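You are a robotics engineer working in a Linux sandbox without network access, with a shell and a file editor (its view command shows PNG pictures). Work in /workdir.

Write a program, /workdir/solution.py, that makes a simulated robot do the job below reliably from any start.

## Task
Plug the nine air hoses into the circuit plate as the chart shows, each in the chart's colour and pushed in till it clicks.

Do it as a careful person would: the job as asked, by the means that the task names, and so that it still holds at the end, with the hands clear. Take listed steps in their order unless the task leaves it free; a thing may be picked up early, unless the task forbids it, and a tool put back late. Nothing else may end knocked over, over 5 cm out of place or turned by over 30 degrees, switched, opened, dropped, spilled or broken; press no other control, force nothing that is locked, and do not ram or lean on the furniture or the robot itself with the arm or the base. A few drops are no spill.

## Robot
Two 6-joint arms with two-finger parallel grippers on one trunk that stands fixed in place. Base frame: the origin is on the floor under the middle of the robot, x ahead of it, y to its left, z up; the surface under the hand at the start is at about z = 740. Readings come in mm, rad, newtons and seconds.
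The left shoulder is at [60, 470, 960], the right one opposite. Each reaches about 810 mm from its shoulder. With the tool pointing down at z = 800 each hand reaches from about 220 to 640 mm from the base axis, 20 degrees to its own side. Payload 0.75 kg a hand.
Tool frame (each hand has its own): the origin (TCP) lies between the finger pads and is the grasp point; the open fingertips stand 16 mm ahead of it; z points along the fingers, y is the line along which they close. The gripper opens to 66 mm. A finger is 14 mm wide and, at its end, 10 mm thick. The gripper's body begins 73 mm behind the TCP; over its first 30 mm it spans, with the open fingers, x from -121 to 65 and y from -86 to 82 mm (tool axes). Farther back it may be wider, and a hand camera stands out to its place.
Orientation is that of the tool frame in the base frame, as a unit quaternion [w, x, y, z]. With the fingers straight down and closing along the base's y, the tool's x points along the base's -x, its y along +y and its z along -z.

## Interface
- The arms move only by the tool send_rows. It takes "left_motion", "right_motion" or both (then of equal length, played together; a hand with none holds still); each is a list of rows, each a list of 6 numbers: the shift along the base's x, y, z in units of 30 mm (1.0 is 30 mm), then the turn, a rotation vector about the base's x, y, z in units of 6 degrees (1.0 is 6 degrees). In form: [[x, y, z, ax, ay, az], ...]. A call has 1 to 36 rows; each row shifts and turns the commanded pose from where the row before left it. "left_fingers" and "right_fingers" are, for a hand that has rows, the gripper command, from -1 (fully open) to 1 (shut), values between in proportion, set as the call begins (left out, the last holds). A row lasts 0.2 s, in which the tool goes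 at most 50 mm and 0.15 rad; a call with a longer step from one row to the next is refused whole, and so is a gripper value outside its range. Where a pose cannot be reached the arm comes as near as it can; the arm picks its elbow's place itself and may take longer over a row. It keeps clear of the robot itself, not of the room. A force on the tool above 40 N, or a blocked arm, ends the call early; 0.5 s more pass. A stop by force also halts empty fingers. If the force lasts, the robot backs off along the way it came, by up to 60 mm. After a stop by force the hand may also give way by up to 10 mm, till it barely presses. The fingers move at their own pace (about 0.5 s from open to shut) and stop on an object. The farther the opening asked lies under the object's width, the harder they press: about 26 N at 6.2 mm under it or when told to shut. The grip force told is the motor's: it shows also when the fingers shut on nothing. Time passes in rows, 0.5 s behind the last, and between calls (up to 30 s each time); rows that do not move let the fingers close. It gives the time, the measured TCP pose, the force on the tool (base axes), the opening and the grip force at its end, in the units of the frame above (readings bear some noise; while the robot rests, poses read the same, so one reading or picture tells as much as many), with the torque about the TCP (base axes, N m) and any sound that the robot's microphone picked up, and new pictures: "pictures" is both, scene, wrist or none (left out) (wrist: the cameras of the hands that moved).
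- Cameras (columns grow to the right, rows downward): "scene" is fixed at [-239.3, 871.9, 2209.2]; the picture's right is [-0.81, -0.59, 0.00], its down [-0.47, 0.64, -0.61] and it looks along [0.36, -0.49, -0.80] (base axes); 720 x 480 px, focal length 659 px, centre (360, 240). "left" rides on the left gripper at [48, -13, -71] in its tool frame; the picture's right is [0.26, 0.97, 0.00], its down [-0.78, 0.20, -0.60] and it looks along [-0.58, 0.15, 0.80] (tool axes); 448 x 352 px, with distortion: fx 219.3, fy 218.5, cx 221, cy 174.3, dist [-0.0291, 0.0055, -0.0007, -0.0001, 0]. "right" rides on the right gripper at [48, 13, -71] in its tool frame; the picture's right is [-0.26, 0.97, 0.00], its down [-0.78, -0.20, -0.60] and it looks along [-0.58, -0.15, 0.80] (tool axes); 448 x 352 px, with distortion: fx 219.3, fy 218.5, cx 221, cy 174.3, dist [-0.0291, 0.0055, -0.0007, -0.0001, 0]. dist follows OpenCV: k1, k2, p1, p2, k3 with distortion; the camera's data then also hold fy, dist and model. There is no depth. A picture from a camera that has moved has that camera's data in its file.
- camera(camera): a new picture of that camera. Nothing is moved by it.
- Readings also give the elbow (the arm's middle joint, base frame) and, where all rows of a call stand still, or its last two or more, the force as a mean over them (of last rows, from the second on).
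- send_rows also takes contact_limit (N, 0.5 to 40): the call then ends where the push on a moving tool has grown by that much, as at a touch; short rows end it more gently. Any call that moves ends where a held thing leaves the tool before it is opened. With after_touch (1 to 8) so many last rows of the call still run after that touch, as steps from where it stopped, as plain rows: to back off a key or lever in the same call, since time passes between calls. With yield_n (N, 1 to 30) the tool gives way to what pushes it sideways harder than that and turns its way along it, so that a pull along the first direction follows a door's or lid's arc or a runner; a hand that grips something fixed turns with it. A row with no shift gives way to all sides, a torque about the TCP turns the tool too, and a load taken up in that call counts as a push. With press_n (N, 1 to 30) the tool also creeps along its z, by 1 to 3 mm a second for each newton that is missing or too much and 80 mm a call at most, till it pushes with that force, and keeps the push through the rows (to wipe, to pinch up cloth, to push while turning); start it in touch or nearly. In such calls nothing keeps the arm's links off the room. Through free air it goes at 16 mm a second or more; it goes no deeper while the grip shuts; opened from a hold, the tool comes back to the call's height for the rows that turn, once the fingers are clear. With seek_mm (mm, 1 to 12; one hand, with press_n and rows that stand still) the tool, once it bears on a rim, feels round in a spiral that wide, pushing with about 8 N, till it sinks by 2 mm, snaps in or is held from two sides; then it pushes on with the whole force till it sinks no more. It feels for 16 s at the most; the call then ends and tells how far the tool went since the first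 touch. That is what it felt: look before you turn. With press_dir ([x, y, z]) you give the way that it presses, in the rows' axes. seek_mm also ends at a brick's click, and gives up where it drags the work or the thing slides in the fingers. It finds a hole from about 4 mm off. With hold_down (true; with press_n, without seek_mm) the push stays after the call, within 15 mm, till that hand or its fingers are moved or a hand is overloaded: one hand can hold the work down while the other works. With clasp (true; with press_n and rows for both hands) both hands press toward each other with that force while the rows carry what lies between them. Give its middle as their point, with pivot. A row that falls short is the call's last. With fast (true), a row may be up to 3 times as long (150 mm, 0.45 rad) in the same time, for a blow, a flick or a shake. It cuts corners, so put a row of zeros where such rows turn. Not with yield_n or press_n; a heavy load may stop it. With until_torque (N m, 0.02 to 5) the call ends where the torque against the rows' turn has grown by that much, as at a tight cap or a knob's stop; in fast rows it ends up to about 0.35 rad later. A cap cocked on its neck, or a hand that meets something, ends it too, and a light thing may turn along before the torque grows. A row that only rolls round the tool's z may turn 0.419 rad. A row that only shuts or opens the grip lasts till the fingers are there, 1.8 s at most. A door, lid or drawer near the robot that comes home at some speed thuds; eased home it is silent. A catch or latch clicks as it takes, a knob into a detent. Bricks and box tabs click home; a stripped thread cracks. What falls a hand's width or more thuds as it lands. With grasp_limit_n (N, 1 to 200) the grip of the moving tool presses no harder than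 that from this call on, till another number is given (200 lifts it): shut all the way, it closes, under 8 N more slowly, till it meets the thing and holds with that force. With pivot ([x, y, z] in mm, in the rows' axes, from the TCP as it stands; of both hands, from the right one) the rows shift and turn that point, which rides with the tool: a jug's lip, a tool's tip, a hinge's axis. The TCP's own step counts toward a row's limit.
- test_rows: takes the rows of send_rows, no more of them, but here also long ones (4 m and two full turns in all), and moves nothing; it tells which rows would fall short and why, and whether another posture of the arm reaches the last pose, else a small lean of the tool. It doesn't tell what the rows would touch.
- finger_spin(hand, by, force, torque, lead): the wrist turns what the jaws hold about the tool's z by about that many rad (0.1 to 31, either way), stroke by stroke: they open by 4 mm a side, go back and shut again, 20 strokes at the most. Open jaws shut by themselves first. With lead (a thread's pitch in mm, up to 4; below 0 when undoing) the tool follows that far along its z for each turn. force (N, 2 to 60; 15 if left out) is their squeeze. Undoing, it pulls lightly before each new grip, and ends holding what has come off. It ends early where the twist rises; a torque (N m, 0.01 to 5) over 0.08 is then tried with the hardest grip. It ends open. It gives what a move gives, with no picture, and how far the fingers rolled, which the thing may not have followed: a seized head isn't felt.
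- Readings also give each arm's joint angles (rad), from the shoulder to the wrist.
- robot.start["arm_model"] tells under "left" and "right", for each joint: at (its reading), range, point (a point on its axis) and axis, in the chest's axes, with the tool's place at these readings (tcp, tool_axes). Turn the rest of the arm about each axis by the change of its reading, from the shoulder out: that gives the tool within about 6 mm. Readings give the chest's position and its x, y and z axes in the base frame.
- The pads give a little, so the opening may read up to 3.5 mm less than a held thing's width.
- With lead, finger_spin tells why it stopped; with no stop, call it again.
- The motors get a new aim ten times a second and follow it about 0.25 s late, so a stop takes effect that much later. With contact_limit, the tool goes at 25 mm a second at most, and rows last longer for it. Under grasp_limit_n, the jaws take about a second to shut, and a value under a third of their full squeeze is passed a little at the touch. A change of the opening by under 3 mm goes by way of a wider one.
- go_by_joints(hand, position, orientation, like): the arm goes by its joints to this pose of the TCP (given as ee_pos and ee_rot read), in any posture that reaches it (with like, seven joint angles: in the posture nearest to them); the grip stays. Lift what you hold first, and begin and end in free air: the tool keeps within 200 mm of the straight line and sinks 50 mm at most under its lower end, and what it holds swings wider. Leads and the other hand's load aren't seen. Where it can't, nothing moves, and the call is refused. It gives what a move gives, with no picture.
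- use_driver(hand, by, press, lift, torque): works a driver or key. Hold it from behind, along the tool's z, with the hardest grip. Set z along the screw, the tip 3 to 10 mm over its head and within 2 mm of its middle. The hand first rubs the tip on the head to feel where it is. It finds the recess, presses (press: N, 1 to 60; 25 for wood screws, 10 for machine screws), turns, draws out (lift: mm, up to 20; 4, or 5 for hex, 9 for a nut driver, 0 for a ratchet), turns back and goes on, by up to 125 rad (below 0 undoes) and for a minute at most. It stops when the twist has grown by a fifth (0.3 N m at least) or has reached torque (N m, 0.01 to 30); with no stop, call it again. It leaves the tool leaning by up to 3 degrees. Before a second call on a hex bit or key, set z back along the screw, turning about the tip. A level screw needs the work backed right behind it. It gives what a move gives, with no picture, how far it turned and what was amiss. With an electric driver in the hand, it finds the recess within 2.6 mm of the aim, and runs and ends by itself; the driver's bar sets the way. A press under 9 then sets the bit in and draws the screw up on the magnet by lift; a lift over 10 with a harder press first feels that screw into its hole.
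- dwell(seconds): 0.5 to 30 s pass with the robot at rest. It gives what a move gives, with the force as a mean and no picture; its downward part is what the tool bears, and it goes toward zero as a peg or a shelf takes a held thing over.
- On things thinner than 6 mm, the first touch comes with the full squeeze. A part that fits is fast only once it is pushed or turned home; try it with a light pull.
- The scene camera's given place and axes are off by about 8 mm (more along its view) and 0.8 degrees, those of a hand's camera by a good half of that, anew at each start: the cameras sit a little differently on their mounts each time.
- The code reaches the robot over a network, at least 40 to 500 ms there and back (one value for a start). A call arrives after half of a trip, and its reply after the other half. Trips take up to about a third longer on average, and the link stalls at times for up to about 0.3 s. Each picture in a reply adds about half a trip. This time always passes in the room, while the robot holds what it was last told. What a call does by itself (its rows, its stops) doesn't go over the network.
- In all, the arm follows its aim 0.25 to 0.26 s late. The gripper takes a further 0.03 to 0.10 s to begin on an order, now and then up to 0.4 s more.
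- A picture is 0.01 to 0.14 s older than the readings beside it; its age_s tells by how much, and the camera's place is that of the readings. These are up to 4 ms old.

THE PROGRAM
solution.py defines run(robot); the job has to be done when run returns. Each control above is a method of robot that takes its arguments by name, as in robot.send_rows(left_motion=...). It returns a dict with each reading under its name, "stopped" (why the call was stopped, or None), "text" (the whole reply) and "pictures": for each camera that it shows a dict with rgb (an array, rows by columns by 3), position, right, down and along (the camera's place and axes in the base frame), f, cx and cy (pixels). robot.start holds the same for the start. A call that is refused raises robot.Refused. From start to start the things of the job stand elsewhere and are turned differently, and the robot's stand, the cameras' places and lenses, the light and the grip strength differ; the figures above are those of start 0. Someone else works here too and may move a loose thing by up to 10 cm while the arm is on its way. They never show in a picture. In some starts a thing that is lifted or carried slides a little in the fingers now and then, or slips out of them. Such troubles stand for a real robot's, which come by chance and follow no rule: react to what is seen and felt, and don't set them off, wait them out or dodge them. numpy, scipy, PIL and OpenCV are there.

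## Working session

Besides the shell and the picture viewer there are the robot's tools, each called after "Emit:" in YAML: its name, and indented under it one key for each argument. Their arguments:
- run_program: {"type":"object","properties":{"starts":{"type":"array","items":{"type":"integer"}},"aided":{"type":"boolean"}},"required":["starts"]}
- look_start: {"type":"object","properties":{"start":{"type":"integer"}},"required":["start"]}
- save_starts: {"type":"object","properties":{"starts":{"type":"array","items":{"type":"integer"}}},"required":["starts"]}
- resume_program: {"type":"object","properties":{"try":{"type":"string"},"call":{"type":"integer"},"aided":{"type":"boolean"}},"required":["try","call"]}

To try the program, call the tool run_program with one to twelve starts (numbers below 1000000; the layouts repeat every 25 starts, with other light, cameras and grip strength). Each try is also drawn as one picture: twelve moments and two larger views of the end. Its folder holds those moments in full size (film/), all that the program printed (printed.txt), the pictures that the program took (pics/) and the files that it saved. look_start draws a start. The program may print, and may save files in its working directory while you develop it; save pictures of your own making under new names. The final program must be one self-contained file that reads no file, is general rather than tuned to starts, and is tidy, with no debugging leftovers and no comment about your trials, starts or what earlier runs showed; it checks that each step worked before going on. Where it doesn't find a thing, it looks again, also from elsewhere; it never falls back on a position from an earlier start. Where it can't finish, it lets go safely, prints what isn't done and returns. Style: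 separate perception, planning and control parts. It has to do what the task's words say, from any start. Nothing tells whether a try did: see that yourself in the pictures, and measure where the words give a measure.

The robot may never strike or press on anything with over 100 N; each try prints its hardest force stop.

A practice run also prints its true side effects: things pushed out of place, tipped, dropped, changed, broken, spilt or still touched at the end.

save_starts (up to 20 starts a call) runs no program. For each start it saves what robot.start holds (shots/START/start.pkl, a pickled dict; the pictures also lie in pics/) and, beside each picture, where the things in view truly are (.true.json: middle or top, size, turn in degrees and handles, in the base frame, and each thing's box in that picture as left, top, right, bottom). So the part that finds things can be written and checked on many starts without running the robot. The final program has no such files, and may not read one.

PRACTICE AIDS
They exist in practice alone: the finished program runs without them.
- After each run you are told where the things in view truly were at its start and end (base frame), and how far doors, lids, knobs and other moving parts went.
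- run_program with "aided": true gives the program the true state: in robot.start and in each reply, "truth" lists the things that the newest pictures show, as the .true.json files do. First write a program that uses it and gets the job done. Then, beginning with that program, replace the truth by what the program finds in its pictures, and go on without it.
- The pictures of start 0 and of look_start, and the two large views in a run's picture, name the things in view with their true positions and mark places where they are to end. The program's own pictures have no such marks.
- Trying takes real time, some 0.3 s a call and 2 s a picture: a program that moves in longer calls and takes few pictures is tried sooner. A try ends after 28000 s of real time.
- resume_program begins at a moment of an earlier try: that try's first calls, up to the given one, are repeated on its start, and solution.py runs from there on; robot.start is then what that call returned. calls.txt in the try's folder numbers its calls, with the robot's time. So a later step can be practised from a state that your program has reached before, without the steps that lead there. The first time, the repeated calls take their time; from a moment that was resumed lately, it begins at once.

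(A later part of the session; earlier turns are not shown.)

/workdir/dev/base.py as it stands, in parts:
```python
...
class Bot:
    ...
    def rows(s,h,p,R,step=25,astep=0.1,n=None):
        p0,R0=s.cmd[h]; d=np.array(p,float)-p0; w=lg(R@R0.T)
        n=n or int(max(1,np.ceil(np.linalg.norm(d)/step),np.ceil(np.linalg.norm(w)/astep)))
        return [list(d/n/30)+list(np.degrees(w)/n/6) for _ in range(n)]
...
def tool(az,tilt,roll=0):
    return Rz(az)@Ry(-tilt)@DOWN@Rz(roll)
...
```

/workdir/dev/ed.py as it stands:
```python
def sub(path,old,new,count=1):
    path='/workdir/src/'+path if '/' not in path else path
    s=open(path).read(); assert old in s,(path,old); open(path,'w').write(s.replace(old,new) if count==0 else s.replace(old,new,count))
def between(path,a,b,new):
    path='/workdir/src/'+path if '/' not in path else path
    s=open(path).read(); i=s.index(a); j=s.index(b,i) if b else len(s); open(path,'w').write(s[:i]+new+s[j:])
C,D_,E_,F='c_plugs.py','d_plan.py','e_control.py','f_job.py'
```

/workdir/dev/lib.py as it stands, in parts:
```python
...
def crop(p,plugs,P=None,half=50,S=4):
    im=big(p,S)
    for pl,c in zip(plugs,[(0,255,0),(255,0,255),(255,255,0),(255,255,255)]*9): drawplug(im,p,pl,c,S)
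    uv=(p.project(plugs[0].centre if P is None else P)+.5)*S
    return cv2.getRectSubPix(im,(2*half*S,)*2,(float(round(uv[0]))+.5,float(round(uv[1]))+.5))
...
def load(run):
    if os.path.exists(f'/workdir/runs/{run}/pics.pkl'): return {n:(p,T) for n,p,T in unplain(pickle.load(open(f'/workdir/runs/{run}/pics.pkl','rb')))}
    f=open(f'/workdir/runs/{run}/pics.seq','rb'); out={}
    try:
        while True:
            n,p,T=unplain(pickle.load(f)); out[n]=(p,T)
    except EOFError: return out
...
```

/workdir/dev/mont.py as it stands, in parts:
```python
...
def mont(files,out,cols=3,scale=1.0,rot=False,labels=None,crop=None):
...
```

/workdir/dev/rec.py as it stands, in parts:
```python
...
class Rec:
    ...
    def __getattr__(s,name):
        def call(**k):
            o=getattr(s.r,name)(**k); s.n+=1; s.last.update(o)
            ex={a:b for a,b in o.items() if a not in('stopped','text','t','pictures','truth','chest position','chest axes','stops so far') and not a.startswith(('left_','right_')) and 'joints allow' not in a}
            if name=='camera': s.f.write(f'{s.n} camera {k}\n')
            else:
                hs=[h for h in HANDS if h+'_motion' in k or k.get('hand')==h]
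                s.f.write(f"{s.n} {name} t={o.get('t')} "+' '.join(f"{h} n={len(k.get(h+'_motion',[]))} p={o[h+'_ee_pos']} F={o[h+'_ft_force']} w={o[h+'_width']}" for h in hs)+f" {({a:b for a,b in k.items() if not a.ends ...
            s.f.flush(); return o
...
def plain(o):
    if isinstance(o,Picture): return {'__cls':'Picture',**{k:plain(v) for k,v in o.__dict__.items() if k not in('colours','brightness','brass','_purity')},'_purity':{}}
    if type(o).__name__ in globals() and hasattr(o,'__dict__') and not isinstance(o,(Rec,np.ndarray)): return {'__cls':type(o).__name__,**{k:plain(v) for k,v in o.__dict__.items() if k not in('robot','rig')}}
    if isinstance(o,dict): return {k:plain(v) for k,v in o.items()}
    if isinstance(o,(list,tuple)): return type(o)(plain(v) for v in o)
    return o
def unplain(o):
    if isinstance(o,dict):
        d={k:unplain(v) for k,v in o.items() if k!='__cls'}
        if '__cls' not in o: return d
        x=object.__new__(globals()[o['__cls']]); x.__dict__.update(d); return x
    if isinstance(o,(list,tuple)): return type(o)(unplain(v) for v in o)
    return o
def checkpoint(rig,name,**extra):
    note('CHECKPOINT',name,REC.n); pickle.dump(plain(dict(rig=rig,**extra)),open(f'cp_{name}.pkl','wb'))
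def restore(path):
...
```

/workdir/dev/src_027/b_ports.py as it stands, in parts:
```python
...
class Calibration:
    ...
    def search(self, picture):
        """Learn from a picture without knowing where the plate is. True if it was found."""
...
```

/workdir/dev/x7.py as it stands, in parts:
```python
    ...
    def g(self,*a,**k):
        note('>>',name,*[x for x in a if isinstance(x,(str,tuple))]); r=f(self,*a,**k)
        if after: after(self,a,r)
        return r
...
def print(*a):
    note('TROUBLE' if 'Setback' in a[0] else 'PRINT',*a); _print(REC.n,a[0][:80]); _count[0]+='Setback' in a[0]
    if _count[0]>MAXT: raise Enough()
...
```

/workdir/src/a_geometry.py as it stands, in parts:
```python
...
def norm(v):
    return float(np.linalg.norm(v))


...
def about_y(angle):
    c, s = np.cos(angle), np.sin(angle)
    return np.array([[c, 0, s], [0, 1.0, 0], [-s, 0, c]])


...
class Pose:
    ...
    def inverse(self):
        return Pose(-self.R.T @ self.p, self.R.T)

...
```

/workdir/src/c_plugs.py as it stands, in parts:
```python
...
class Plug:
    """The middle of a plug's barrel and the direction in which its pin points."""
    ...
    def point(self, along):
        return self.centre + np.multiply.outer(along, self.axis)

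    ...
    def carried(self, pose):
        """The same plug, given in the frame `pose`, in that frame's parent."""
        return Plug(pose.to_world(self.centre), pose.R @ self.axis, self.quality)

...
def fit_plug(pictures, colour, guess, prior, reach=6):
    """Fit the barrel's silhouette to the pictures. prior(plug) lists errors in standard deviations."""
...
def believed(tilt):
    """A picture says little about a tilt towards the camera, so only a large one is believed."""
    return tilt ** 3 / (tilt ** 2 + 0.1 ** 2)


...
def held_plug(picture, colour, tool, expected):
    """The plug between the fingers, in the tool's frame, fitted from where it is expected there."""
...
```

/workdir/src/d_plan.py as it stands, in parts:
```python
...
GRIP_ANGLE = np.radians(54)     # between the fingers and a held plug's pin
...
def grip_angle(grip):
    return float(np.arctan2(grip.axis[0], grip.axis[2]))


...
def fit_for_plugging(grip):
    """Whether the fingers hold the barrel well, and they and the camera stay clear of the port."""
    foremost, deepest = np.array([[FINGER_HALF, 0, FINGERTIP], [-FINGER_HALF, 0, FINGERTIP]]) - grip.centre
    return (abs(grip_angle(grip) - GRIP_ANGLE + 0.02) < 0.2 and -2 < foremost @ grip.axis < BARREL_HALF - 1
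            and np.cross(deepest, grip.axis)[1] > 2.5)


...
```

View /workdir/v/m.png

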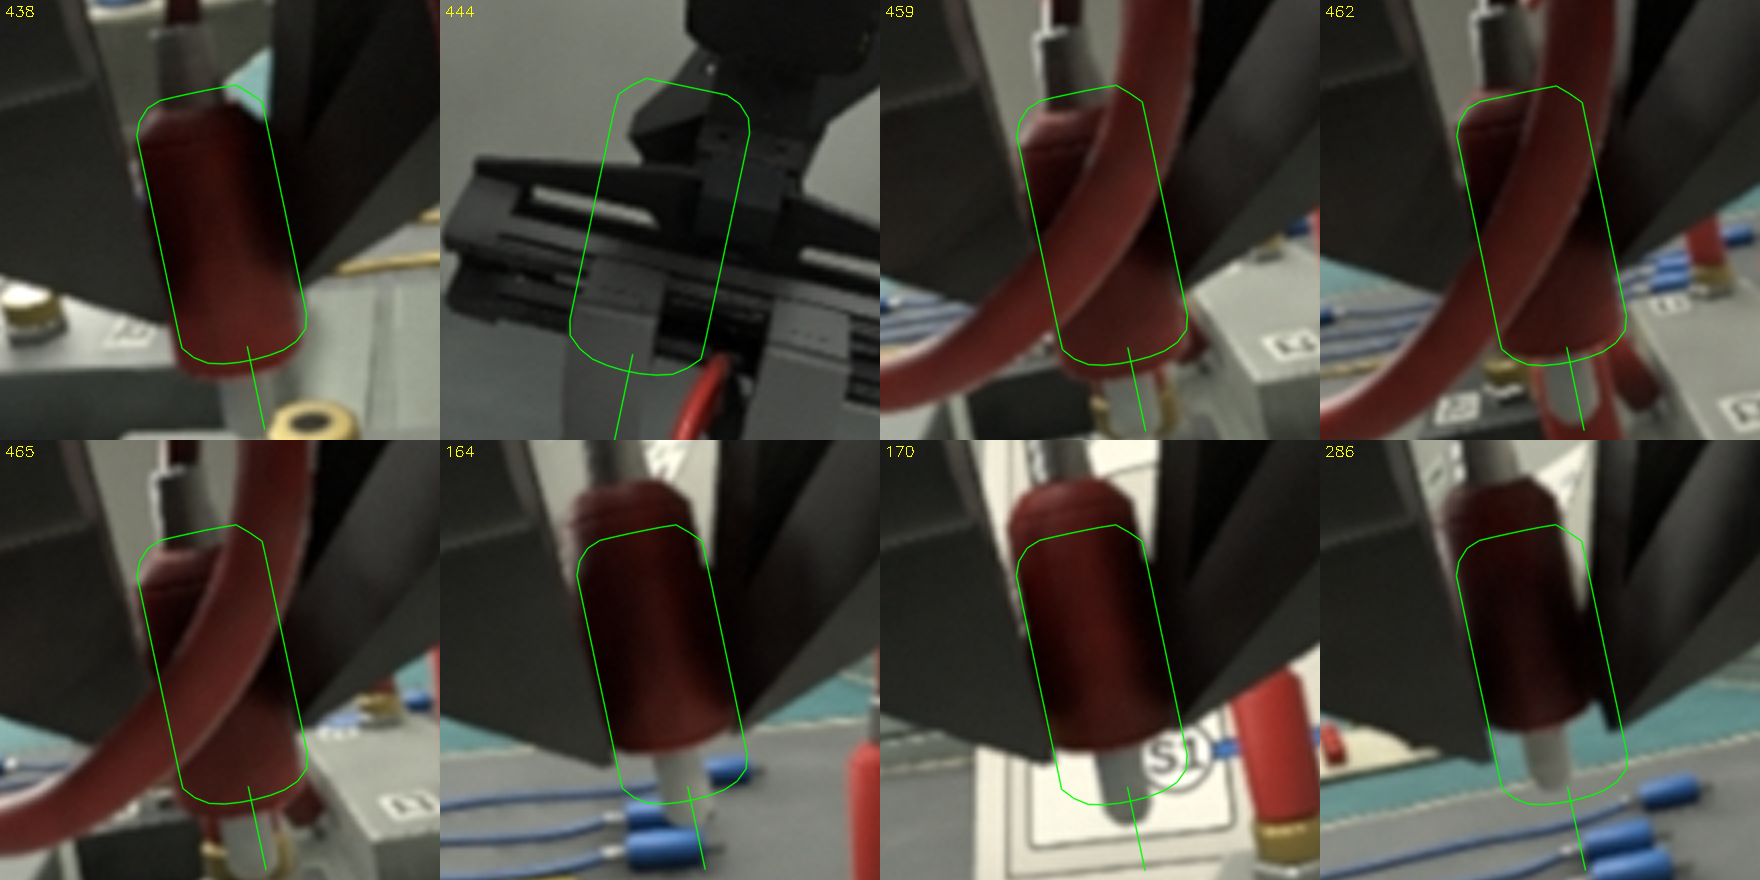

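```bash
cd /workdir; export OMP_NUM_THREADS=1 OPENBLAS_NUM_THREADS=1; cat > dev/t71.py <<'EOF'
# collect held-plug pictures with the expected grip
exec(open('/workdir/dev/lib.py').read())
import re
def vec(s): return np.array([float(x) for x in s.split()])
PL=r'\[([^\]]*)\] ax\[([^\]]*)\] q(\S+) ang (\S+)'
out=[]
for run in sorted(glob.glob('runs/02[3-9]_*')+glob.glob('runs/03*_*')):
    r=run[5:]
    if not (os.path.exists(run+'/pics.pkl') or os.path.exists(run+'/pics.seq')): continue
    L=None; last={}; colour=None
    for l in open(run+'/log.txt'):
        m=re.match(r"(\d+) camera \{'camera': '(\w+)",l)
        if m: n,h=int(m[1]),m[2]
        m=re.search(r'>> begin (\w+)',l)
        if m: colour=m[1]; last={}
        m=re.search('expected '+PL+' got '+PL,l)
        item=None
        if m and float(m[7])>0:
            item=('close',Plug(vec(m[1]),vec(m[2])),Plug(vec(m[5]),vec(m[6]),float(m[7])))
        m=re.search('held '+PL,l)
        if m and h in last: item=('held',last[h],Plug(vec(m[1]),vec(m[2]),float(m[3])))
        if item:
            L=L or load(r); p,T=L[n]; last[h]=item[2]
            out.append((r,n,colour,p,T[h])+item)
    print(r,len(out),flush=True)
pickle.dump(plain(out),open('/tmp/held.pkl','wb'))
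EOF
python3 dev/t71.py | tail -3; ls -la /tmp/held.pkl
```

```text
030_start83 386
030_start84 422
030_start87 461
-rw-r--r-- 1 agent agent 218640627 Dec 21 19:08 /tmp/held.pkl
```

```bash
cd /workdir; export OMP_NUM_THREADS=1 OPENBLAS_NUM_THREADS=1; cat > dev/t72.py <<'EOF'
exec(open('/workdir/dev/lib.py').read())
D_=unplain(pickle.load(open('/tmp/held.pkl','rb')))
def held2(picture, colour, tool, expected):
    def fit(start, axis, spread):
        def prior(plug):
            local = plug.carried(tool.inverse())
            return np.r_[local.centre[1] / 0.7, local.axis[1] / 0.02,
                         (local.centre - start.centre)[[0, 2]] / 3, np.cross(local.axis, axis)[1] / spread]
        return fit_plug([picture], colour, start.carried(tool), prior).carried(tool.inverse())
    free = max((fit(Plug(expected.point(slip), expected.axis), expected.axis, 0.1) for slip in (0, -5, 5)),
               key=lambda plug: plug.quality - 0.01 * norm(plug.centre - expected.centre))
    if norm(free.tip - expected.tip) > 2:
        free = fit(free, free.axis, 0.1)
    tilt = np.cross(expected.axis, free.axis)[1]
    kept = fit(free, expected.axis, 0.008)
    turned = fit(free, about_y(believed(tilt)) @ expected.axis, 0.008)
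    return kept, turned, free
res=[]; t0=time.time()
for r,n,colour,p,T,kind,exp,got in D_:
    k,t,f=held2(p,colour,T,exp); p._purity={}; 
    for a in ('colours',): p.__dict__.pop(a,None)
    res.append((r,n,kind,exp,got,k,t,f))
print(time.time()-t0)
pickle.dump(plain(res),open('/tmp/held2.pkl','wb'))
S=lambda g:f'{g.centre[[0,2]].round(1)} a{np.degrees(grip_angle(g)):.0f} q{g.quality:.2f}'
for r,n,kind,exp,got,k,t,f in res:
    if abs(grip_angle(t)-grip_angle(exp))>0.07 or norm(t.tip-got.tip)>1.5 or got.quality<0.5: print(r[:3],r[9:],n,kind,'exp',S(exp),'| old',S(got),'| kept',S(k),'| turned',S(t))
print(np.percentile([x[4].quality for x in res],[1,5,25,50]))
EOF
python3 dev/t72.py
```

```text
169.2396957874298
024 77 36 close exp [ 0.8 11.4] a54 q0.00 | old [ 0.3 12.4] a58 q0.92 | kept [ 0.3 12.2] a54 q0.85 | turned [ 0.3 12.3] a58 q0.92
024 79 34 close exp [-0.8 12.6] a54 q0.00 | old [-1.3 13.7] a52 q0.98 | kept [-1.2 13.6] a54 q0.96 | turned [-1.2 13.7] a57 q0.98
027 77 36 close exp [-0.2 11.5] a54 q0.00 | old [-0.2 12.1] a57 q0.83 | kept [-0.2 11.9] a54 q0.81 | turned [-0.2 12.1] a58 q0.85
027 77 286 close exp [ 0.8 11.8] a56 q0.00 | old [ 0.6 12.2] a61 q0.81 | kept [ 0.5 12.2] a56 q0.77 | turned [ 0.7 12.2] a61 q0.83
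027 77 305 held exp [ 1.1 10.3] a55 q0.81 | old [ 0.4 10.9] a55 q0.85 | kept [ 0.4 10.9] a55 q0.83 | turned [ 0.5 10.8] a50 q0.85
027 77 378 held exp [ 1.3 11.8] a54 q0.94 | old [ 0.3 13.1] a55 q0.85 | kept [ 0.3 13. ] a55 q0.88 | turned [ 0.3 13. ] a50 q0.88
027 77 399 close exp [-1.3 12.7] a53 q0.00 | old [-1.2 12.9] a54 q0.92 | kept [-1.2 12.8] a53 q0.90 | turned [-1.2 12.8] a49 q0.90
027 77 434 held exp [-1.  12.1] a54 q0.92 | old [-1.3 13.1] a59 q0.77 | kept [-1.4 13.1] a55 q0.75 | turned [-1.3 13.1] a59 q0.77
027 77 447 held exp [-2.7 13.1] a54 q0.81 | old [-2.4 12.4] a54 q0.48 | kept [-2.4 12.3] a54 q0.48 | turned [-2.4 12.4] a54 q0.48
027 77 578 close exp [ 2.8 10.2] a54 q0.00 | old [ 2.  11.4] a63 q0.67 | kept [ 1.6 11.8] a55 q0.67 | turned [ 1.9 11.5] a62 q0.69
027 77 596 held exp [ 2.  11.4] a63 q0.67 | old [3.1 9.4] a63 q0.67 | kept [3.1 9.4] a63 q0.67 | turned [3.3 9.1] a70 q0.65
027 80 251 close exp [ 0.3 12.9] a54 q0.00 | old [ 0.5 13.2] a54 q0.73 | kept [ 0.5 13.2] a54 q0.73 | turned [ 0.5 13.1] a49 q0.75
027 80 268 close exp [1.8 9.2] a54 q0.00 | old [-0.6 13.9] a67 q0.67 | kept [-1.1 14.2] a54 q0.50 | turned [-0.6 14. ] a66 q0.71
027 80 303 held exp [ 0.5 13.2] a54 q0.73 | old [-0.1 13.2] a54 q0.92 | kept [-0.1 13.2] a54 q0.92 | turned [-0.1 13.3] a49 q0.92
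027 80 343 held exp [-1.3 11.2] a54 q0.92 | old [-2.6 11.9] a54 q0.83 | kept [-2.6 11.9] a54 q0.83 | turned [-2.7 12. ] a45 q0.90
027 80 398 close exp [2.8 8.4] a54 q0.00 | old [2.3 3. ] a67 q0.81 | kept [2.  3.4] a55 q0.58 | turned [2.4 2.7] a71 q0.77
027 80 466 close exp [-1.  12.4] a54 q0.00 | old [-1.1 12.3] a54 q0.79 | kept [-1.1 12.3] a54 q0.79 | turned [-1.1 12.3] a50 q0.77
027 80 479 close exp [ 2.1 10.3] a54 q0.00 | old [ 1.6 10.4] a62 q0.85 | kept [ 1.4 10.7] a54 q0.79 | turned [ 1.6 10.4] a61 q0.85
027 80 484 held exp [-1.1 12.3] a54 q0.79 | old [-0.9 12.4] a54 q0.85 | kept [-0.9 12.3] a54 q0.83 | turned [-0.9 12.4] a47 q0.88
027 80 519 close exp [-0.2 11.7] a54 q0.00 | old [ 0.3 11.5] a58 q0.94 | kept [ 0.2 11.3] a54 q0.85 | turned [ 0.3 11.5] a58 q0.94
027 81 35 close exp [ 0.6 12.9] a54 q0.00 | old [ 0.7 12.7] a58 q0.94 | kept [ 0.7 12.5] a54 q0.92 | turned [ 0.7 12.5] a52 q0.92
027 81 175 close exp [ 0.9 10.3] a54 q0.00 | old [0.8 9.2] a54 q0.83 | kept [0.8 9.2] a54 q0.81 | turned [0.7 9.4] a59 q0.90
027 81 193 held exp [0.8 9.2] a54 q0.83 | old [0.9 9.5] a60 q0.88 | kept [0.9 9.2] a54 q0.85 | turned [0.9 9.5] a60 q0.88
027 81 255 held exp [-0.9 12. ] a54 q0.94 | old [-0.8 11.9] a59 q0.67 | kept [-0.8 11.7] a54 q0.67 | turned [-0.8 11.8] a59 q0.67
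027 81 353 held exp [ 0.  10.8] a52 q0.96 | old [-0.5 12.4] a52 q0.94 | kept [-0.5 12.4] a52 q0.94 | turned [-0.5 12.2] a57 q0.94
027 81 462 held exp [-0.7 11.3] a56 q0.83 | old [-1.  11.1] a62 q0.90 | kept [-1.1 11. ] a56 q0.92 | turned [-1.  11.1] a62 q0.92
027 82 70 held exp [-0.3 12.3] a56 q0.98 | old [-0.6 12.8] a57 q0.85 | kept [-0.6 12.8] a57 q0.85 | turned [-0.8 13. ] a51 q0.88
027 82 164 close exp [1.5 9.4] a54 q0.00 | old [2.2 9.6] a55 q0.94 | kept [2.2 9.7] a54 q0.94 | turned [2.3 9.5] a48 q0.94
027 82 279 close exp [-0.8  9.2] a55 q0.00 | old [-0.2  8.8] a59 q0.81 | kept [-0.1  8.5] a55 q0.77 | turned [-0.1  8.6] a60 q0.81
027 82 349 close exp [-1.4 11.5] a54 q0.00 | old [-1.4 12.2] a54 q0.90 | kept [-1.5 12.3] a54 q0.88 | turned [-1.4 12.2] a41 q0.92
027 82 381 held exp [-1.4 12.2] a54 q0.90 | old [-1.1 13.2] a54 q0.88 | kept [-1.1 13.2] a54 q0.85 | turned [-1.1 13.2] a43 q0.90
027 82 404 close exp [ 0.1 12. ] a54 q0.00 | old [-0.3 12.1] a54 q0.85 | kept [-0.3 12.1] a54 q0.85 | turned [-0.2 11.8] a44 q0.83
027 82 454 close exp [-1.2 12.2] a54 q0.00 | old [-1.1 12. ] a54 q0.83 | kept [-1.1 12.1] a54 q0.83 | turned [-1.2 12.1] a45 q0.83
027 83 85 close exp [ 0.8 12.6] a54 q0.00 | old [-0.8 13.5] a57 q0.88 | kept [-0.8 13.3] a54 q0.88 | turned [-0.8 13.4] a50 q0.92
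027 83 148 close exp [-0.9 11.7] a53 q0.00 | old [-1.2 13.3] a57 q0.90 | kept [-1.2 13.2] a53 q0.90 | turned [-1.1 13.2] a57 q0.88
027 83 219 close exp [2.5 9.8] a54 q0.00 | old [3.3 9.9] a48 q1.00 | kept [3.1 9.9] a54 q0.96 | turned [3.2 9.9] a49 q1.00
027 84 134 close exp [-0.6 12.2] a54 q0.00 | old [ 0.2 13.1] a59 q0.90 | kept [ 0.2 12.8] a54 q0.88 | turned [ 0.2 13. ] a59 q0.90
027 84 251 close exp [-1.5 14.9] a53 q0.00 | old [-0.1 15.9] a58 q0.88 | kept [-0.1 15.6] a53 q0.83 | turned [-0.1 15.9] a58 q0.88
027 84 303 close exp [-0.2 11.6] a53 q0.00 | old [ 0.1 11.4] a57 q0.92 | kept [ 0.1 11.2] a53 q0.88 | turned [ 0.1 11.5] a57 q0.92
027 84 466 close exp [ 0.9 12.4] a54 q0.00 | old [ 0.8 12.5] a58 q0.92 | kept [ 0.8 12.2] a54 q0.85 | turned [ 0.8 12.5] a58 q0.92
027 86 35 close exp [-1.7 12.3] a54 q0.00 | old [-0.9 13. ] a58 q0.96 | kept [-0.9 12.8] a54 q0.94 | turned [-0.9 12.9] a58 q0.96
027 86 98 close exp [ 2.4 10. ] a54 q0.00 | old [ 1.3 10. ] a54 q0.88 | kept [ 1.3 10. ] a54 q0.88 | turned [1.4 9.7] a49 q0.90
027 86 307 held exp [-0.2  8.3] a53 q0.52 | old [-0.7  8.5] a53 q0.56 | kept [-0.7  8.5] a53 q0.54 | turned [-0.7  9. ] a59 q0.54
027 86 408 close exp [ 0.2 13. ] a54 q0.00 | old [-0.3 13.4] a59 q0.94 | kept [-0.3 13.2] a55 q0.90 | turned [-0.3 13.5] a59 q0.94
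027 86 624 held exp [-1.1 12.5] a55 q0.90 | old [-1.4 13.8] a55 q0.65 | kept [-1.4 13.8] a55 q0.65 | turned [-1.8 14.3] a41 q0.69
027 87 53 held exp [-1.7 11.6] a55 q0.50 | old [-2.  11.9] a55 q0.42 | kept [-1.9 11.6] a55 q0.54 | turned [-1.9 12. ] a42 q0.65
027 87 102 close exp [0.6 9.5] a54 q0.00 | old [-0.3  7.8] a49 q0.67 | kept [-0.2  7.8] a54 q0.71 | turned [-0.2  7.8] a55 q0.71
027 87 107 held exp [-0.2 13.1] a54 q0.83 | old [-0.4 14.8] a52 q0.75 | kept [-0.3 14.6] a54 q0.79 | turned [-0.2 14.3] a56 q0.83
027 87 120 held exp [-0.3  7.8] a49 q0.67 | old [0.4 8.6] a48 q0.77 | kept [0.4 8.6] a49 q0.77 | turned [0.4 8.7] a55 q0.81
027 87 153 close exp [0.9 9.4] a54 q0.00 | old [ 0.5 10.7] a55 q0.75 | kept [ 0.5 10.6] a54 q0.75 | turned [ 0.6 10.6] a49 q0.75
027 87 194 close exp [ 0.2 11.8] a54 q0.00 | old [-0.3 11.8] a54 q0.88 | kept [-0.3 11.9] a54 q0.88 | turned [-0.3 12. ] a59 q0.98
027 87 212 held exp [-0.  11.5] a56 q0.65 | old [-0.2 12.4] a56 q0.65 | kept [-0.2 12.5] a56 q0.65 | turned [-0.5 13.1] a48 q0.69
027 87 303 close exp [-1.9 14.2] a54 q0.00 | old [-4.2 19.1] a54 q0.46 | kept [-4.5 19.8] a54 q0.50 | turned [-4.6 20.2] a46 q0.60
027 87 334 close exp [7.2 6.9] a44 q0.00 | old [7.5 8.2] a51 q0.90 | kept [7.9 8. ] a44 q0.90 | turned [7.5 8.2] a51 q0.90
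027 87 387 close exp [-3.   8.6] a54 q0.00 | old [-2.8  8.9] a61 q0.81 | kept [-3.1  9.5] a54 q0.75 | turned [-2.7  8.9] a61 q0.81
027 87 406 held exp [-0.1 14.3] a58 q0.69 | old [-1.3 17.3] a57 q0.48 | kept [-0.9 16.5] a58 q0.50 | turned [-0.9 16.1] a47 q0.48
027 93 66 held exp [0.7 9.6] a54 q0.69 | old [0.8 9.3] a54 q0.62 | kept [0.9 9.3] a54 q0.62 | turned [0.8 9.7] a58 q0.67
027 93 93 held exp [1.8 8.9] a54 q0.81 | old [1.9 9.5] a60 q0.52 | kept [2.  8.9] a54 q0.46 | turned [1.9 9.5] a60 q0.52
027 93 145 held exp [1.2 8.7] a54 q0.69 | old [ 3.8 10.1] a59 q0.79 | kept [3.8 9.9] a54 q0.69 | turned [ 3.7 10.1] a59 q0.79
027 93 195 held exp [1.8 8.8] a54 q0.88 | old [2.  9.1] a60 q0.79 | kept [2.  8.9] a54 q0.71 | turned [1.9 9.3] a61 q0.77
027 93 249 held exp [1.3 9.2] a54 q0.83 | old [2.4 9.1] a54 q0.67 | kept [2.5 9.1] a54 q0.67 | turned [2.3 9.5] a58 q0.71
027 93 305 held exp [ 0.  11.2] a54 q0.81 | old [-0.2 11.9] a54 q0.94 | kept [-0.2 11.9] a54 q0.94 | turned [-0.3 12.2] a58 q0.98
027 93 327 close exp [-0.2 11.8] a57 q0.00 | old [ 0.4 11.8] a58 q0.88 | kept [ 0.4 11.8] a57 q0.85 | turned [ 0.8 11.7] a43 q0.96
027 93 398 held exp [-3.5 12.6] a56 q0.81 | old [-3.2 13.2] a56 q0.90 | kept [-3.2 13.1] a56 q0.90 | turned [-3.1 13.1] a48 q0.92
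027 93 493 close exp [ 0.6 12.4] a54 q0.00 | old [ 1.1 12.9] a48 q0.92 | kept [ 1.  12.7] a54 q0.83 | turned [ 1.1 12.9] a48 q0.92
027 93 524 held exp [ 1.1 12.9] a48 q0.92 | old [ 0.5 13.2] a57 q0.85 | kept [ 0.6 13.4] a48 q0.81 | turned [ 0.5 13.4] a51 q0.83
028 87 31 close exp [2.4 9.9] a54 q0.00 | old [1.6 9.4] a52 q0.77 | kept [1.6 9.4] a54 q0.75 | turned [1.7 9.4] a50 q0.83
030 77 320 held exp [1.6 9.7] a54 q0.96 | old [ 2.3 10.3] a55 q0.79 | kept [ 2.3 10.3] a54 q0.81 | turned [ 2.3 10.3] a50 q0.88
030 77 487 close exp [ 0.1 14.4] a54 q0.00 | old [ 4.9 16.9] a56 q0.71 | kept [ 4.8 17.4] a54 q0.73 | turned [ 5.1 16.5] a49 q0.69
030 77 536 held exp [0.2 9.8] a54 q0.75 | old [0.8 9.5] a60 q0.54 | kept [0.6 9.8] a55 q0.52 | turned [0.9 9.5] a60 q0.54
030 77 800 held exp [2.4 9.7] a55 q0.85 | old [2.9 9.6] a61 q0.58 | kept [2.7 9.5] a55 q0.58 | turned [2.9 9.5] a62 q0.58
030 83 34 close exp [-0.  12.9] a54 q0.00 | old [-0.1 12.6] a56 q0.92 | kept [-0.1 12.5] a54 q0.94 | turned [-0.1 12.4] a51 q0.96
030 83 80 held exp [-0.1 12.6] a56 q0.92 | old [-4.1 20.2] a66 q0.90 | kept [-5.  21.2] a56 q0.75 | turned [-4.2 20.3] a65 q0.90
030 83 164 close exp [-1.5 12.2] a54 q0.00 | old [ 2.6 10. ] a54 q0.35 | kept [-3.   7.3] a54 q0.73 | turned [-3.   7.4] a57 q0.77
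030 83 317 close exp [ 0.3 12.8] a54 q0.00 | old [-0.1 14.3] a57 q0.96 | kept [-0.1 14.1] a54 q0.90 | turned [-0.1 14.2] a52 q0.96
030 83 401 close exp [-0.1 12.2] a53 q0.00 | old [-0.4 13.2] a59 q0.92 | kept [-0.4 13.1] a54 q0.85 | turned [-0.4 13.2] a59 q0.92
030 83 459 held exp [ 2.1 12. ] a54 q0.73 | old [ 3.3 11.1] a67 q0.48 | kept [ 3.  10.2] a54 q0.54 | turned [ 3.4 10.8] a68 q0.48
030 83 465 held exp [ 3.3 11.1] a67 q0.48 | old [4.5 8.8] a31 q0.48 | kept [ 2.9 11.7] a66 q0.50 | turned [ 2.6 11.2] a44 q0.56
030 84 105 close exp [ 1.3 12.6] a54 q0.00 | old [ 1.1 12.7] a60 q0.94 | kept [ 1.2 12.1] a54 q0.92 | turned [ 1.2 12.2] a54 q0.94
030 84 176 close exp [-0.4 11.5] a53 q0.00 | old [-0.3 12.6] a52 q0.92 | kept [-0.3 12.6] a53 q0.92 | turned [-0.2 12.6] a56 q0.92
030 84 243 close exp [-1.  11.7] a54 q0.00 | old [-0.8 11.6] a57 q0.94 | kept [-0.7 11.3] a54 q0.94 | turned [-0.7 11.3] a53 q0.92
030 84 311 close exp [-2.  14.7] a53 q0.00 | old [-1.9 15.2] a59 q0.83 | kept [-1.8 14.8] a53 q0.79 | turned [-1.8 14.7] a52 q0.77
030 84 381 close exp [-0.1 11.9] a53 q0.00 | old [ 0.2 11.9] a57 q0.90 | kept [ 0.3 11.6] a53 q0.90 | turned [ 0.2 11.9] a57 q0.90
030 87 56 held exp [-0.8 10.7] a54 q0.56 | old [-1.5 11.6] a55 q0.44 | kept [-1.  10.6] a54 q0.65 | turned [-1. 11.] a41 q0.65
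030 87 294 held exp [-1.8 12.6] a54 q0.92 | old [-2.5 13. ] a54 q0.75 | kept [-2.5 12.9] a54 q0.75 | turned [-2.1 12.8] a39 q0.81
030 87 334 close exp [2.9 9.9] a54 q0.00 | old [1.6 9.7] a38 q0.79 | kept [ 0.3 11.4] a54 q0.67 | turned [ 0.3 11.6] a56 q0.67
030 87 376 close exp [-0.3  8.3] a54 q0.00 | old [-1.   9.6] a61 q0.71 | kept [-1.2  9.8] a54 q0.67 | turned [-1.   9.6] a61 q0.71
030 87 432 close exp [-0.7 13.6] a54 q0.00 | old [-1.  14.5] a56 q0.60 | kept [-1.7 15.9] a54 q0.60 | turned [-1.9 16.5] a49 q0.65
030 87 501 close exp [ 0.5 12.7] a53 q0.00 | old [-0.2 14.6] a50 q0.62 | kept [-0.  14.1] a54 q0.62 | turned [-0.  14.4] a58 q0.69
030 87 514 close exp [ 1.7 10.7] a54 q0.00 | old [2.1 9. ] a54 q0.67 | kept [2.1 9. ] a54 q0.65 | turned [2.1 9.2] a61 q0.69
030 87 585 close exp [2.6 7.9] a54 q0.00 | old [ 0.9 11.7] a68 q0.79 | kept [-0.  12.8] a54 q0.67 | turned [ 0.9 11.6] a68 q0.77
030 87 666 close exp [-0.6 12.3] a52 q0.00 | old [-1.4 14.3] a48 q0.60 | kept [-1.3 14. ] a52 q0.56 | turned [-1.4 14.4] a48 q0.58
030 87 721 close exp [ 4.8 10. ] a54 q0.00 | old [ 3.1 11.9] a54 q0.67 | kept [ 3.1 11.9] a55 q0.67 | turned [ 3.  12.4] a49 q0.69
030 87 743 held exp [ 3.1 11.9] a54 q0.67 | old [ 2.7 13.5] a55 q0.56 | kept [ 2.7 13.4] a55 q0.56 | turned [ 2.7 13.9] a45 q0.65
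[0.48 0.56 0.69 0.79]
```

```bash
cd /workdir; export OMP_NUM_THREADS=1 OPENBLAS_NUM_THREADS=1; cat > /tmp/e.py <<'EOF'
exec(open('/workdir/dev/ed.py').read())
between(C,"    free = fit(expected, expected.axis, 0.1)",None,'''    kept = max((fit(Plug(expected.point(slip), expected.axis), expected.axis, 0.008) for slip in (0, -5, 5)),
               key=lambda plug: plug.quality - 0.015 * norm(plug.centre - expected.centre))
    free = fit(kept, expected.axis, 0.1)
    if norm(free.tip - expected.tip) > 2:
        free = fit(free, free.axis, 0.1)
    tilt = believed(np.cross(expected.axis, free.axis)[1])
    turned = fit(free, about_y(tilt) @ expected.axis, 0.008)
    return turned if turned.quality > max(0.55, kept.quality + 0.4 * abs(tilt)) else kept
''')
EOF
python3 /tmp/e.py; cat > dev/t73.py <<'EOF'
exec(open('/workdir/dev/lib.py').read())
import re
D_=unplain(pickle.load(open('/tmp/held.pkl','rb')))
S=lambda g:f'{g.centre[[0,2]].round(1)} a{np.degrees(grip_angle(g)):.0f} q{g.quality:.2f}'
last={}; rows=[]; logs={}
for r,n,colour,p,T,kind,exp,got in D_:
    e=last.get((r,p.hand),exp) if kind=='held' else exp
    new=held_plug(p,colour,T,e); p._purity={}; p.__dict__.pop('colours',None); last[r,p.hand]=new
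    if abs(grip_angle(new)-GRIP_ANGLE)>0.12 or fit_for_plugging(new)!=fit_for_plugging(got): print(r[:3],r[9:],n,kind,'exp',S(e),'| old',S(got),fit_for_plugging(got),'| new',S(new),fit_for_plugging(new))
    if kind=='held':
        if r not in logs: logs[r]=open(f'runs/{r}/log.txt').read()
        t=logs[r]; i=t.index(f'\n{n} camera'); seg=t[i+10:]; seg=seg[:min(x for x in (seg.find('camera {'),seg.find('CHECKPOINT'),len(seg)) if x>20)] 
        m=re.search(r'SEATED \w+ \w+ (\d) \[[^\]]*\] \[([^\]]*)\]',seg)
        if m:
            off=np.array([float(x) for x in m[2].split()]); ahead=np.array([-got.axis[2],0,got.axis[0]])
            rows.append((off[0],off[0]+(new.tip-got.tip)@ahead,int(m[1])))
a=np.array(rows); print(len(a),'mean',a.mean(0),'sd',a.std(0),'p90',np.percentile(np.abs(a-a.mean(0)),[90,97],axis=0))
EOF
python3 dev/t73.py
```

```text
027 77 286 close exp [ 0.8 11.8] a56 q0.00 | old [ 0.6 12.2] a61 q0.81 True | new [ 0.7 12.2] a61 q0.83 True
027 77 318 held exp [ 0.7 12.2] a61 q0.83 | old [ 0.8 11.8] a61 q0.81 True | new [ 0.8 11.8] a61 q0.81 True
027 77 596 held exp [ 1.6 11.8] a55 q0.69 | old [3.1 9.4] a63 q0.67 True | new [3.1 9.4] a63 q0.67 True
027 80 268 close exp [1.8 9.2] a54 q0.00 | old [-0.6 13.9] a67 q0.67 False | new [-0.7 14.1] a66 q0.73 False
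027 80 398 close exp [2.8 8.4] a54 q0.00 | old [2.3 3. ] a67 q0.81 False | new [2.3 3. ] a67 q0.81 False
027 80 479 close exp [ 2.1 10.3] a54 q0.00 | old [ 1.6 10.4] a62 q0.85 True | new [ 1.6 10.4] a62 q0.88 True
027 80 497 held exp [ 1.6 10.4] a62 q0.88 | old [ 1.1 11.1] a60 q0.81 True | new [ 1.2 11. ] a62 q0.83 True
027 86 202 close exp [0.2 8.2] a89 q0.00 | old [-0.6  7.7] a92 q0.71 False | new [-1.   8.4] a90 q0.73 False
027 87 334 close exp [7.2 6.9] a44 q0.00 | old [7.5 8.2] a51 q0.90 True | new [7.9 7.9] a44 q0.92 True
027 87 339 held exp [7.9 7.9] a44 q0.92 | old [7.6 8.7] a51 q0.92 True | new [8.  8.1] a44 q0.94 True
027 87 406 held exp [-0. 14.] a54 q0.69 | old [-1.3 17.3] a57 q0.48 False | new [-1.2 17. ] a54 q0.50 True
027 87 412 held exp [-1.2 17. ] a54 q0.50 | old [ 0.  14.6] a58 q0.56 True | new [-1.3 17.5] a55 q0.48 False
027 87 434 close exp [-0.5 12.8] a54 q0.00 | old [-1.7 14.2] a57 q0.65 True | new [-3.6 19.5] a54 q0.69 False
027 87 454 held exp [-3.6 19.5] a54 q0.69 | old [-2.  14.7] a57 q0.56 True | new [-5.3 23.6] a54 q0.75 False
027 87 507 held exp [-2.1 15.2] a51 q0.60 | old [-2.3 15.6] a48 q0.52 True | new [-3.4 18.4] a51 q0.58 False
028 87 79 close exp [-1.7 11.8] a71 q0.00 | old [-2.7 12.6] a71 q0.92 False | new [-2.7 12.6] a71 q0.94 False
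030 77 718 close exp [1.7 8.3] a90 q0.00 | old [1.5 8.7] a89 q0.77 False | new [1.5 8.7] a90 q0.77 False
030 83 80 held exp [-0.1 12.5] a54 q0.94 | old [-4.1 20.2] a66 q0.90 False | new [-4.2 20.3] a65 q0.90 False
030 83 164 close exp [-1.5 12.2] a54 q0.00 | old [ 2.6 10. ] a54 q0.35 True | new [-2.9  7.4] a57 q0.77 False
030 83 459 held exp [ 2.1 12. ] a54 q0.73 | old [ 3.3 11.1] a67 q0.48 False | new [ 2.8 10.6] a54 q0.52 True
030 83 465 held exp [ 2.8 10.6] a54 q0.52 | old [4.5 8.8] a31 q0.48 False | new [ 2.3 12.1] a54 q0.52 True
030 87 294 held exp [-1.8 12.5] a54 q0.92 | old [-2.5 13. ] a54 q0.75 True | new [-2.3 13.1] a61 q0.83 True
030 87 334 close exp [2.9 9.9] a54 q0.00 | old [1.6 9.7] a38 q0.79 False | new [1.7 9.6] a38 q0.79 False
030 87 376 close exp [-0.3  8.3] a54 q0.00 | old [-1.   9.6] a61 q0.71 True | new [-1.   9.6] a61 q0.71 True
030 87 381 held exp [-1.   9.6] a61 q0.71 | old [-1.6 10.5] a61 q0.67 True | new [-1.6 10.4] a61 q0.71 True
030 87 432 close exp [-0.7 13.6] a54 q0.00 | old [-1.  14.5] a56 q0.60 True | new [-2.  16.8] a54 q0.69 False
030 87 450 held exp [-2.  16.8] a54 q0.69 | old [-1.3 14. ] a57 q0.65 True | new [-3.4 19.2] a54 q0.65 False
030 87 585 close exp [2.6 7.9] a54 q0.00 | old [ 0.9 11.7] a68 q0.79 False | new [ 1.5 10.6] a54 q0.67 True
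030 87 607 held exp [-0.9 13.7] a58 q0.69 | old [-1.9 14.4] a58 q0.62 True | new [-2.6 16.4] a58 q0.67 False
209 mean [-0.42  0.05  0.09] sd [1.1  1.6  0.37] p90 [[1.48 1.73 0.09]
 [2.27 3.3  0.91]]
```

```bash
cd /workdir; export OMP_NUM_THREADS=1 OPENBLAS_NUM_THREADS=1; cat > dev/t74.py <<'EOF'
exec(open('/workdir/dev/lib.py').read())
import re
D_=unplain(pickle.load(open('/tmp/held.pkl','rb')))
S=lambda g:f'{g.centre[[0,2]].round(1)} a{np.degrees(grip_angle(g)):.0f} q{g.quality:.2f}'
def make(sd,margin,floor=0.55):
  def held(picture, colour, tool, expected):
    def fit(start, axis, spread):
        def prior(plug):
            local = plug.carried(tool.inverse())
            shift=local.centre-expected.centre
            return np.r_[local.centre[1] / 0.7, local.axis[1] / 0.02, shift@expected.axis/6, np.cross(shift,expected.axis)[1]/sd, np.cross(local.axis, axis)[1] / spread]
        return fit_plug([picture], colour, start.carried(tool), prior).carried(tool.inverse())
    kept=fit(expected,expected.axis,0.008)
    if kept.quality<0.6:
        kept = max([kept]+[fit(Plug(expected.point(slip), expected.axis), expected.axis, 0.008) for slip in (-5, 5)],
               key=lambda plug: plug.quality - 0.015 * norm(plug.centre - expected.centre))
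    free = fit(kept, expected.axis, 0.1)
    tilt = believed(np.cross(expected.axis, free.axis)[1])
    turned = fit(free, about_y(tilt) @ expected.axis, 0.008)
    return turned if turned.quality > max(floor, kept.quality + margin * abs(tilt)) else kept
  return held
V=eval(sys.argv[1]); last={}; rows=[]; logs={}; flips=np.zeros((len(V),2),int)
for r,n,colour,p,T,kind,exp,got in D_:
    news=[]
    for i,v in enumerate(V):
        e=last.get((r,p.hand,i),exp) if kind=='held' else exp
        new=make(*v)(p,colour,T,e); last[r,p.hand,i]=new; news.append(new)
        flips[i]+=[fit_for_plugging(new) and not fit_for_plugging(got), fit_for_plugging(got) and not fit_for_plugging(new)]
    p._purity={}; p.__dict__.pop('colours',None)
    if any(fit_for_plugging(x)!=fit_for_plugging(got) for x in news): print(r[:3],r[9:],n,kind,'old',S(got),fit_for_plugging(got),*[f'| {S(x)} {fit_for_plugging(x)}' for x in news])
    if kind=='held':
        if r not in logs: logs[r]=open(f'runs/{r}/log.txt').read()
        t=logs[r]; i=t.index(f'\n{n} camera'); seg=t[i+10:]; seg=seg[:min(x for x in (seg.find('camera {'),seg.find('CHECKPOINT'),len(seg)) if x>20)] 
        m=re.search(r'SEATED \w+ \w+ (\d) \[[^\]]*\] \[([^\]]*)\]',seg)
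        if m:
            off=np.array([float(x) for x in m[2].split()]); ahead=np.array([-got.axis[2],0,got.axis[0]])
            rows.append([off[0]]+[off[0]+(new.tip-got.tip)@ahead for new in news])
a=np.array(rows); print(V,len(a),'mean',a.mean(0),'sd',a.std(0),'p90,97',np.percentile(np.abs(a-a.mean(0)),[90,97],axis=0),flips,sep='\n')
EOF
(python3 dev/t74.py "[(3,0.4),(1.5,0.4),(0.8,0.4)]" > /tmp/o1 & python3 dev/t74.py "[(3,-9),(1.5,-9),(1.5,0.15)]" > /tmp/o2; wait); cat /tmp/o1 /tmp/o2
```

```text
027 80 268 close old [-0.6 13.9] a67 q0.67 False | [-0.6 13.9] a66 q0.69 False | [-0.3 13.4] a67 q0.67 False | [ 0.4 12.2] a54 q0.58 True
027 80 398 close old [2.3 3. ] a67 q0.81 False | [2.3 2.8] a70 q0.77 False | [2.3 3. ] a70 q0.77 False | [1.8 3.7] a63 q0.71 True
027 86 103 held old [-3.6 15.7] a59 q0.58 False | [-4.  16.9] a56 q0.62 False | [-3.8 16.4] a56 q0.62 False | [-3.  14.3] a58 q0.60 True
027 87 303 close old [-4.2 19.1] a54 q0.46 False | [-8.8 23.4] a54 q0.73 False | [-6.2 20.1] a54 q0.56 False | [-2.5 15.6] a54 q0.60 True
027 87 406 held old [-1.3 17.3] a57 q0.48 False | [-0.9 16.4] a58 q0.50 True | [-0.4 15.2] a58 q0.56 True | [-0.1 14.3] a54 q0.48 True
027 87 434 close old [-1.7 14.2] a57 q0.65 True | [-3.5 19.1] a54 q0.75 False | [-1.6 13.8] a54 q0.58 True | [-1.3 13.4] a57 q0.69 True
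027 87 454 held old [-2.  14.7] a57 q0.56 True | [-4.5 21. ] a54 q0.75 False | [-3.6 18.9] a54 q0.65 False | [-1.5 13.7] a58 q0.60 True
027 87 507 held old [-2.3 15.6] a48 q0.52 True | [-3.4 18.4] a51 q0.58 False | [-2.  14.7] a49 q0.56 True | [-1.6 14. ] a49 q0.58 True
030 77 222 held old [-3.  16.8] a57 q0.56 False | [-3.  16.7] a55 q0.56 False | [-2.8 16.4] a57 q0.60 False | [-2.3 15.3] a55 q0.60 True
030 83 164 close old [ 2.6 10. ] a54 q0.35 True | [-3.   7.5] a56 q0.75 False | [-3.   7.5] a56 q0.75 False | [-3.3  8. ] a54 q0.71 False
030 83 459 held old [ 3.3 11.1] a67 q0.48 False | [ 3.  10.1] a54 q0.52 True | [ 2.8 10.7] a54 q0.50 True | [ 2.5 11.2] a54 q0.48 True
030 83 465 held old [4.5 8.8] a31 q0.48 False | [ 2.5 10.9] a54 q0.52 True | [ 2.6 10.5] a54 q0.56 True | [ 2.6 10.6] a54 q0.54 True
030 87 334 close old [1.6 9.7] a38 q0.79 False | [ 0.4 11.1] a54 q0.67 True | [ 0.5 11. ] a54 q0.69 True | [ 0.9 10.2] a54 q0.67 True
030 87 357 close old [-7.2 30.2] a51 q0.69 False | [-6.5 28.7] a54 q0.71 False | [-5.  25.2] a54 q0.65 False | [-0.6 12.3] a54 q0.27 True
030 87 432 close old [-1.  14.5] a56 q0.60 True | [-2.  16.8] a54 q0.69 False | [-1.8 16.5] a54 q0.69 True | [-0.9 13.9] a56 q0.62 True
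030 87 450 held old [-1.3 14. ] a57 q0.65 True | [-3.2 18.8] a54 q0.60 False | [-1.6 14.7] a56 q0.58 True | [-1.2 13.7] a56 q0.65 True
030 87 585 close old [ 0.9 11.7] a68 q0.79 False | [ 1.1 11.4] a70 q0.79 False | [ 1.4 10.3] a71 q0.77 False | [1.2 9.4] a54 q0.67 True
[(3, 0.4), (1.5, 0.4), (0.8, 0.4)]
209
mean
[-0.42 -0.04 -0.09 -0.21]
sd
[1.1  1.38 1.13 0.96]
p90,97
[[1.48 1.55 1.54 1.41]
 [2.27 2.94 2.44 2.03]]
[[ 4  6]
 [ 4  2]
 [11  1]]
027 86 103 held old [-3.6 15.7] a59 q0.58 False | [-3.4 15.2] a58 q0.56 True | [-3.8 16.4] a56 q0.62 False | [-3.8 16.4] a56 q0.62 False
027 87 406 held old [-1.3 17.3] a57 q0.48 False | [-0.9 16.4] a58 q0.50 True | [-0.4 15.2] a58 q0.56 True | [-0.4 15.2] a58 q0.56 True
027 87 454 held old [-2.  14.7] a57 q0.56 True | [-3.8 19.4] a57 q0.67 False | [-3.5 18.9] a57 q0.75 False | [-3.5 18.9] a57 q0.75 False
030 83 164 close old [ 2.6 10. ] a54 q0.35 True | [-3.   7.5] a56 q0.75 False | [-3.   7.5] a56 q0.75 False | [-3.   7.5] a56 q0.75 False
030 83 459 held old [ 3.3 11.1] a67 q0.48 False | [ 3.  10.1] a54 q0.52 True | [ 2.9 10.3] a54 q0.52 True | [ 2.8 10.7] a54 q0.50 True
030 83 465 held old [4.5 8.8] a31 q0.48 False | [ 2.5 10.9] a54 q0.52 True | [2.9 9.7] a54 q0.56 True | [ 2.6 10.5] a54 q0.56 True
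030 87 334 close old [1.6 9.7] a38 q0.79 False | [ 0.9 10.6] a44 q0.71 True | [ 1.1 10.3] a43 q0.73 True | [ 1.1 10.3] a43 q0.73 True
[(3, -9), (1.5, -9), (1.5, 0.15)]
209
mean
[-0.42 -0.28 -0.37 -0.15]
sd
[1.1  1.2  1.09 1.1 ]
p90,97
[[1.48 1.48 1.35 1.5 ]
 [2.27 2.97 2.63 2.73]]
[[5 2]
 [4 2]
 [4 2]]
```

```bash
cd /workdir; export OMP_NUM_THREADS=1 OPENBLAS_NUM_THREADS=1; cat > /tmp/e.py <<'EOF'
exec(open('/workdir/dev/ed.py').read())
between(C,"def held_plug(",None,'''def held_plug(picture, colour, tool, expected):
    """The plug between the fingers, in the tool's frame, fitted from where it is expected there."""
    def fit(start, axis, spread):
        def prior(plug):
            local = plug.carried(tool.inverse())
            slip = local.centre - expected.centre
            return np.r_[local.centre[1] / 0.7, local.axis[1] / 0.02, slip @ expected.axis / 6,
                         np.cross(slip, expected.axis)[1] / 1.5, np.cross(local.axis, axis)[1] / spread]

        return fit_plug([picture], colour, start.carried(tool), prior).carried(tool.inverse())

    kept = fit(expected, expected.axis, 0.008)
    if kept.quality < 0.6:
        kept = max([kept] + [fit(Plug(expected.point(slip), expected.axis), expected.axis, 0.008) for slip in (-5, 5)],
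                   key=lambda plug: plug.quality - 0.015 * norm(plug.centre - expected.centre))
    free = fit(kept, expected.axis, 0.1)
    turned = fit(free, about_y(believed(np.cross(expected.axis, free.axis)[1])) @ expected.axis, 0.008)
    return turned if turned.quality > 0.55 else kept
''')
EOF
python3 /tmp/e.py; cat > /tmp/t.py <<'EOF'
exec(open('/workdir/dev/lib.py').read())
D_=unplain(pickle.load(open('/tmp/held.pkl','rb'))); ims=[];lab=[]
for r,n,colour,p,T,kind,exp,got in D_:
    if (r[:3],r[9:],n) in [('027','87',434),('027','87',454),('027','87',303),('030','87',357),('030','87',432),('030','87',334),('030','77',222),('027','86',103)]:
        new=held_plug(p,colour,T,exp)
        ims.append(crop(p,[new.carried(T),exp.carried(T)],half=55,S=4)); lab.append(f'{r[9:]} {n} {new.centre[[0,2]].round(1)} {np.degrees(grip_angle(new)):.0f}')
mont(ims,'v/m.png',4,1,True,lab)
EOF
python3 /tmp/t.py
```

```text
(no output)
```

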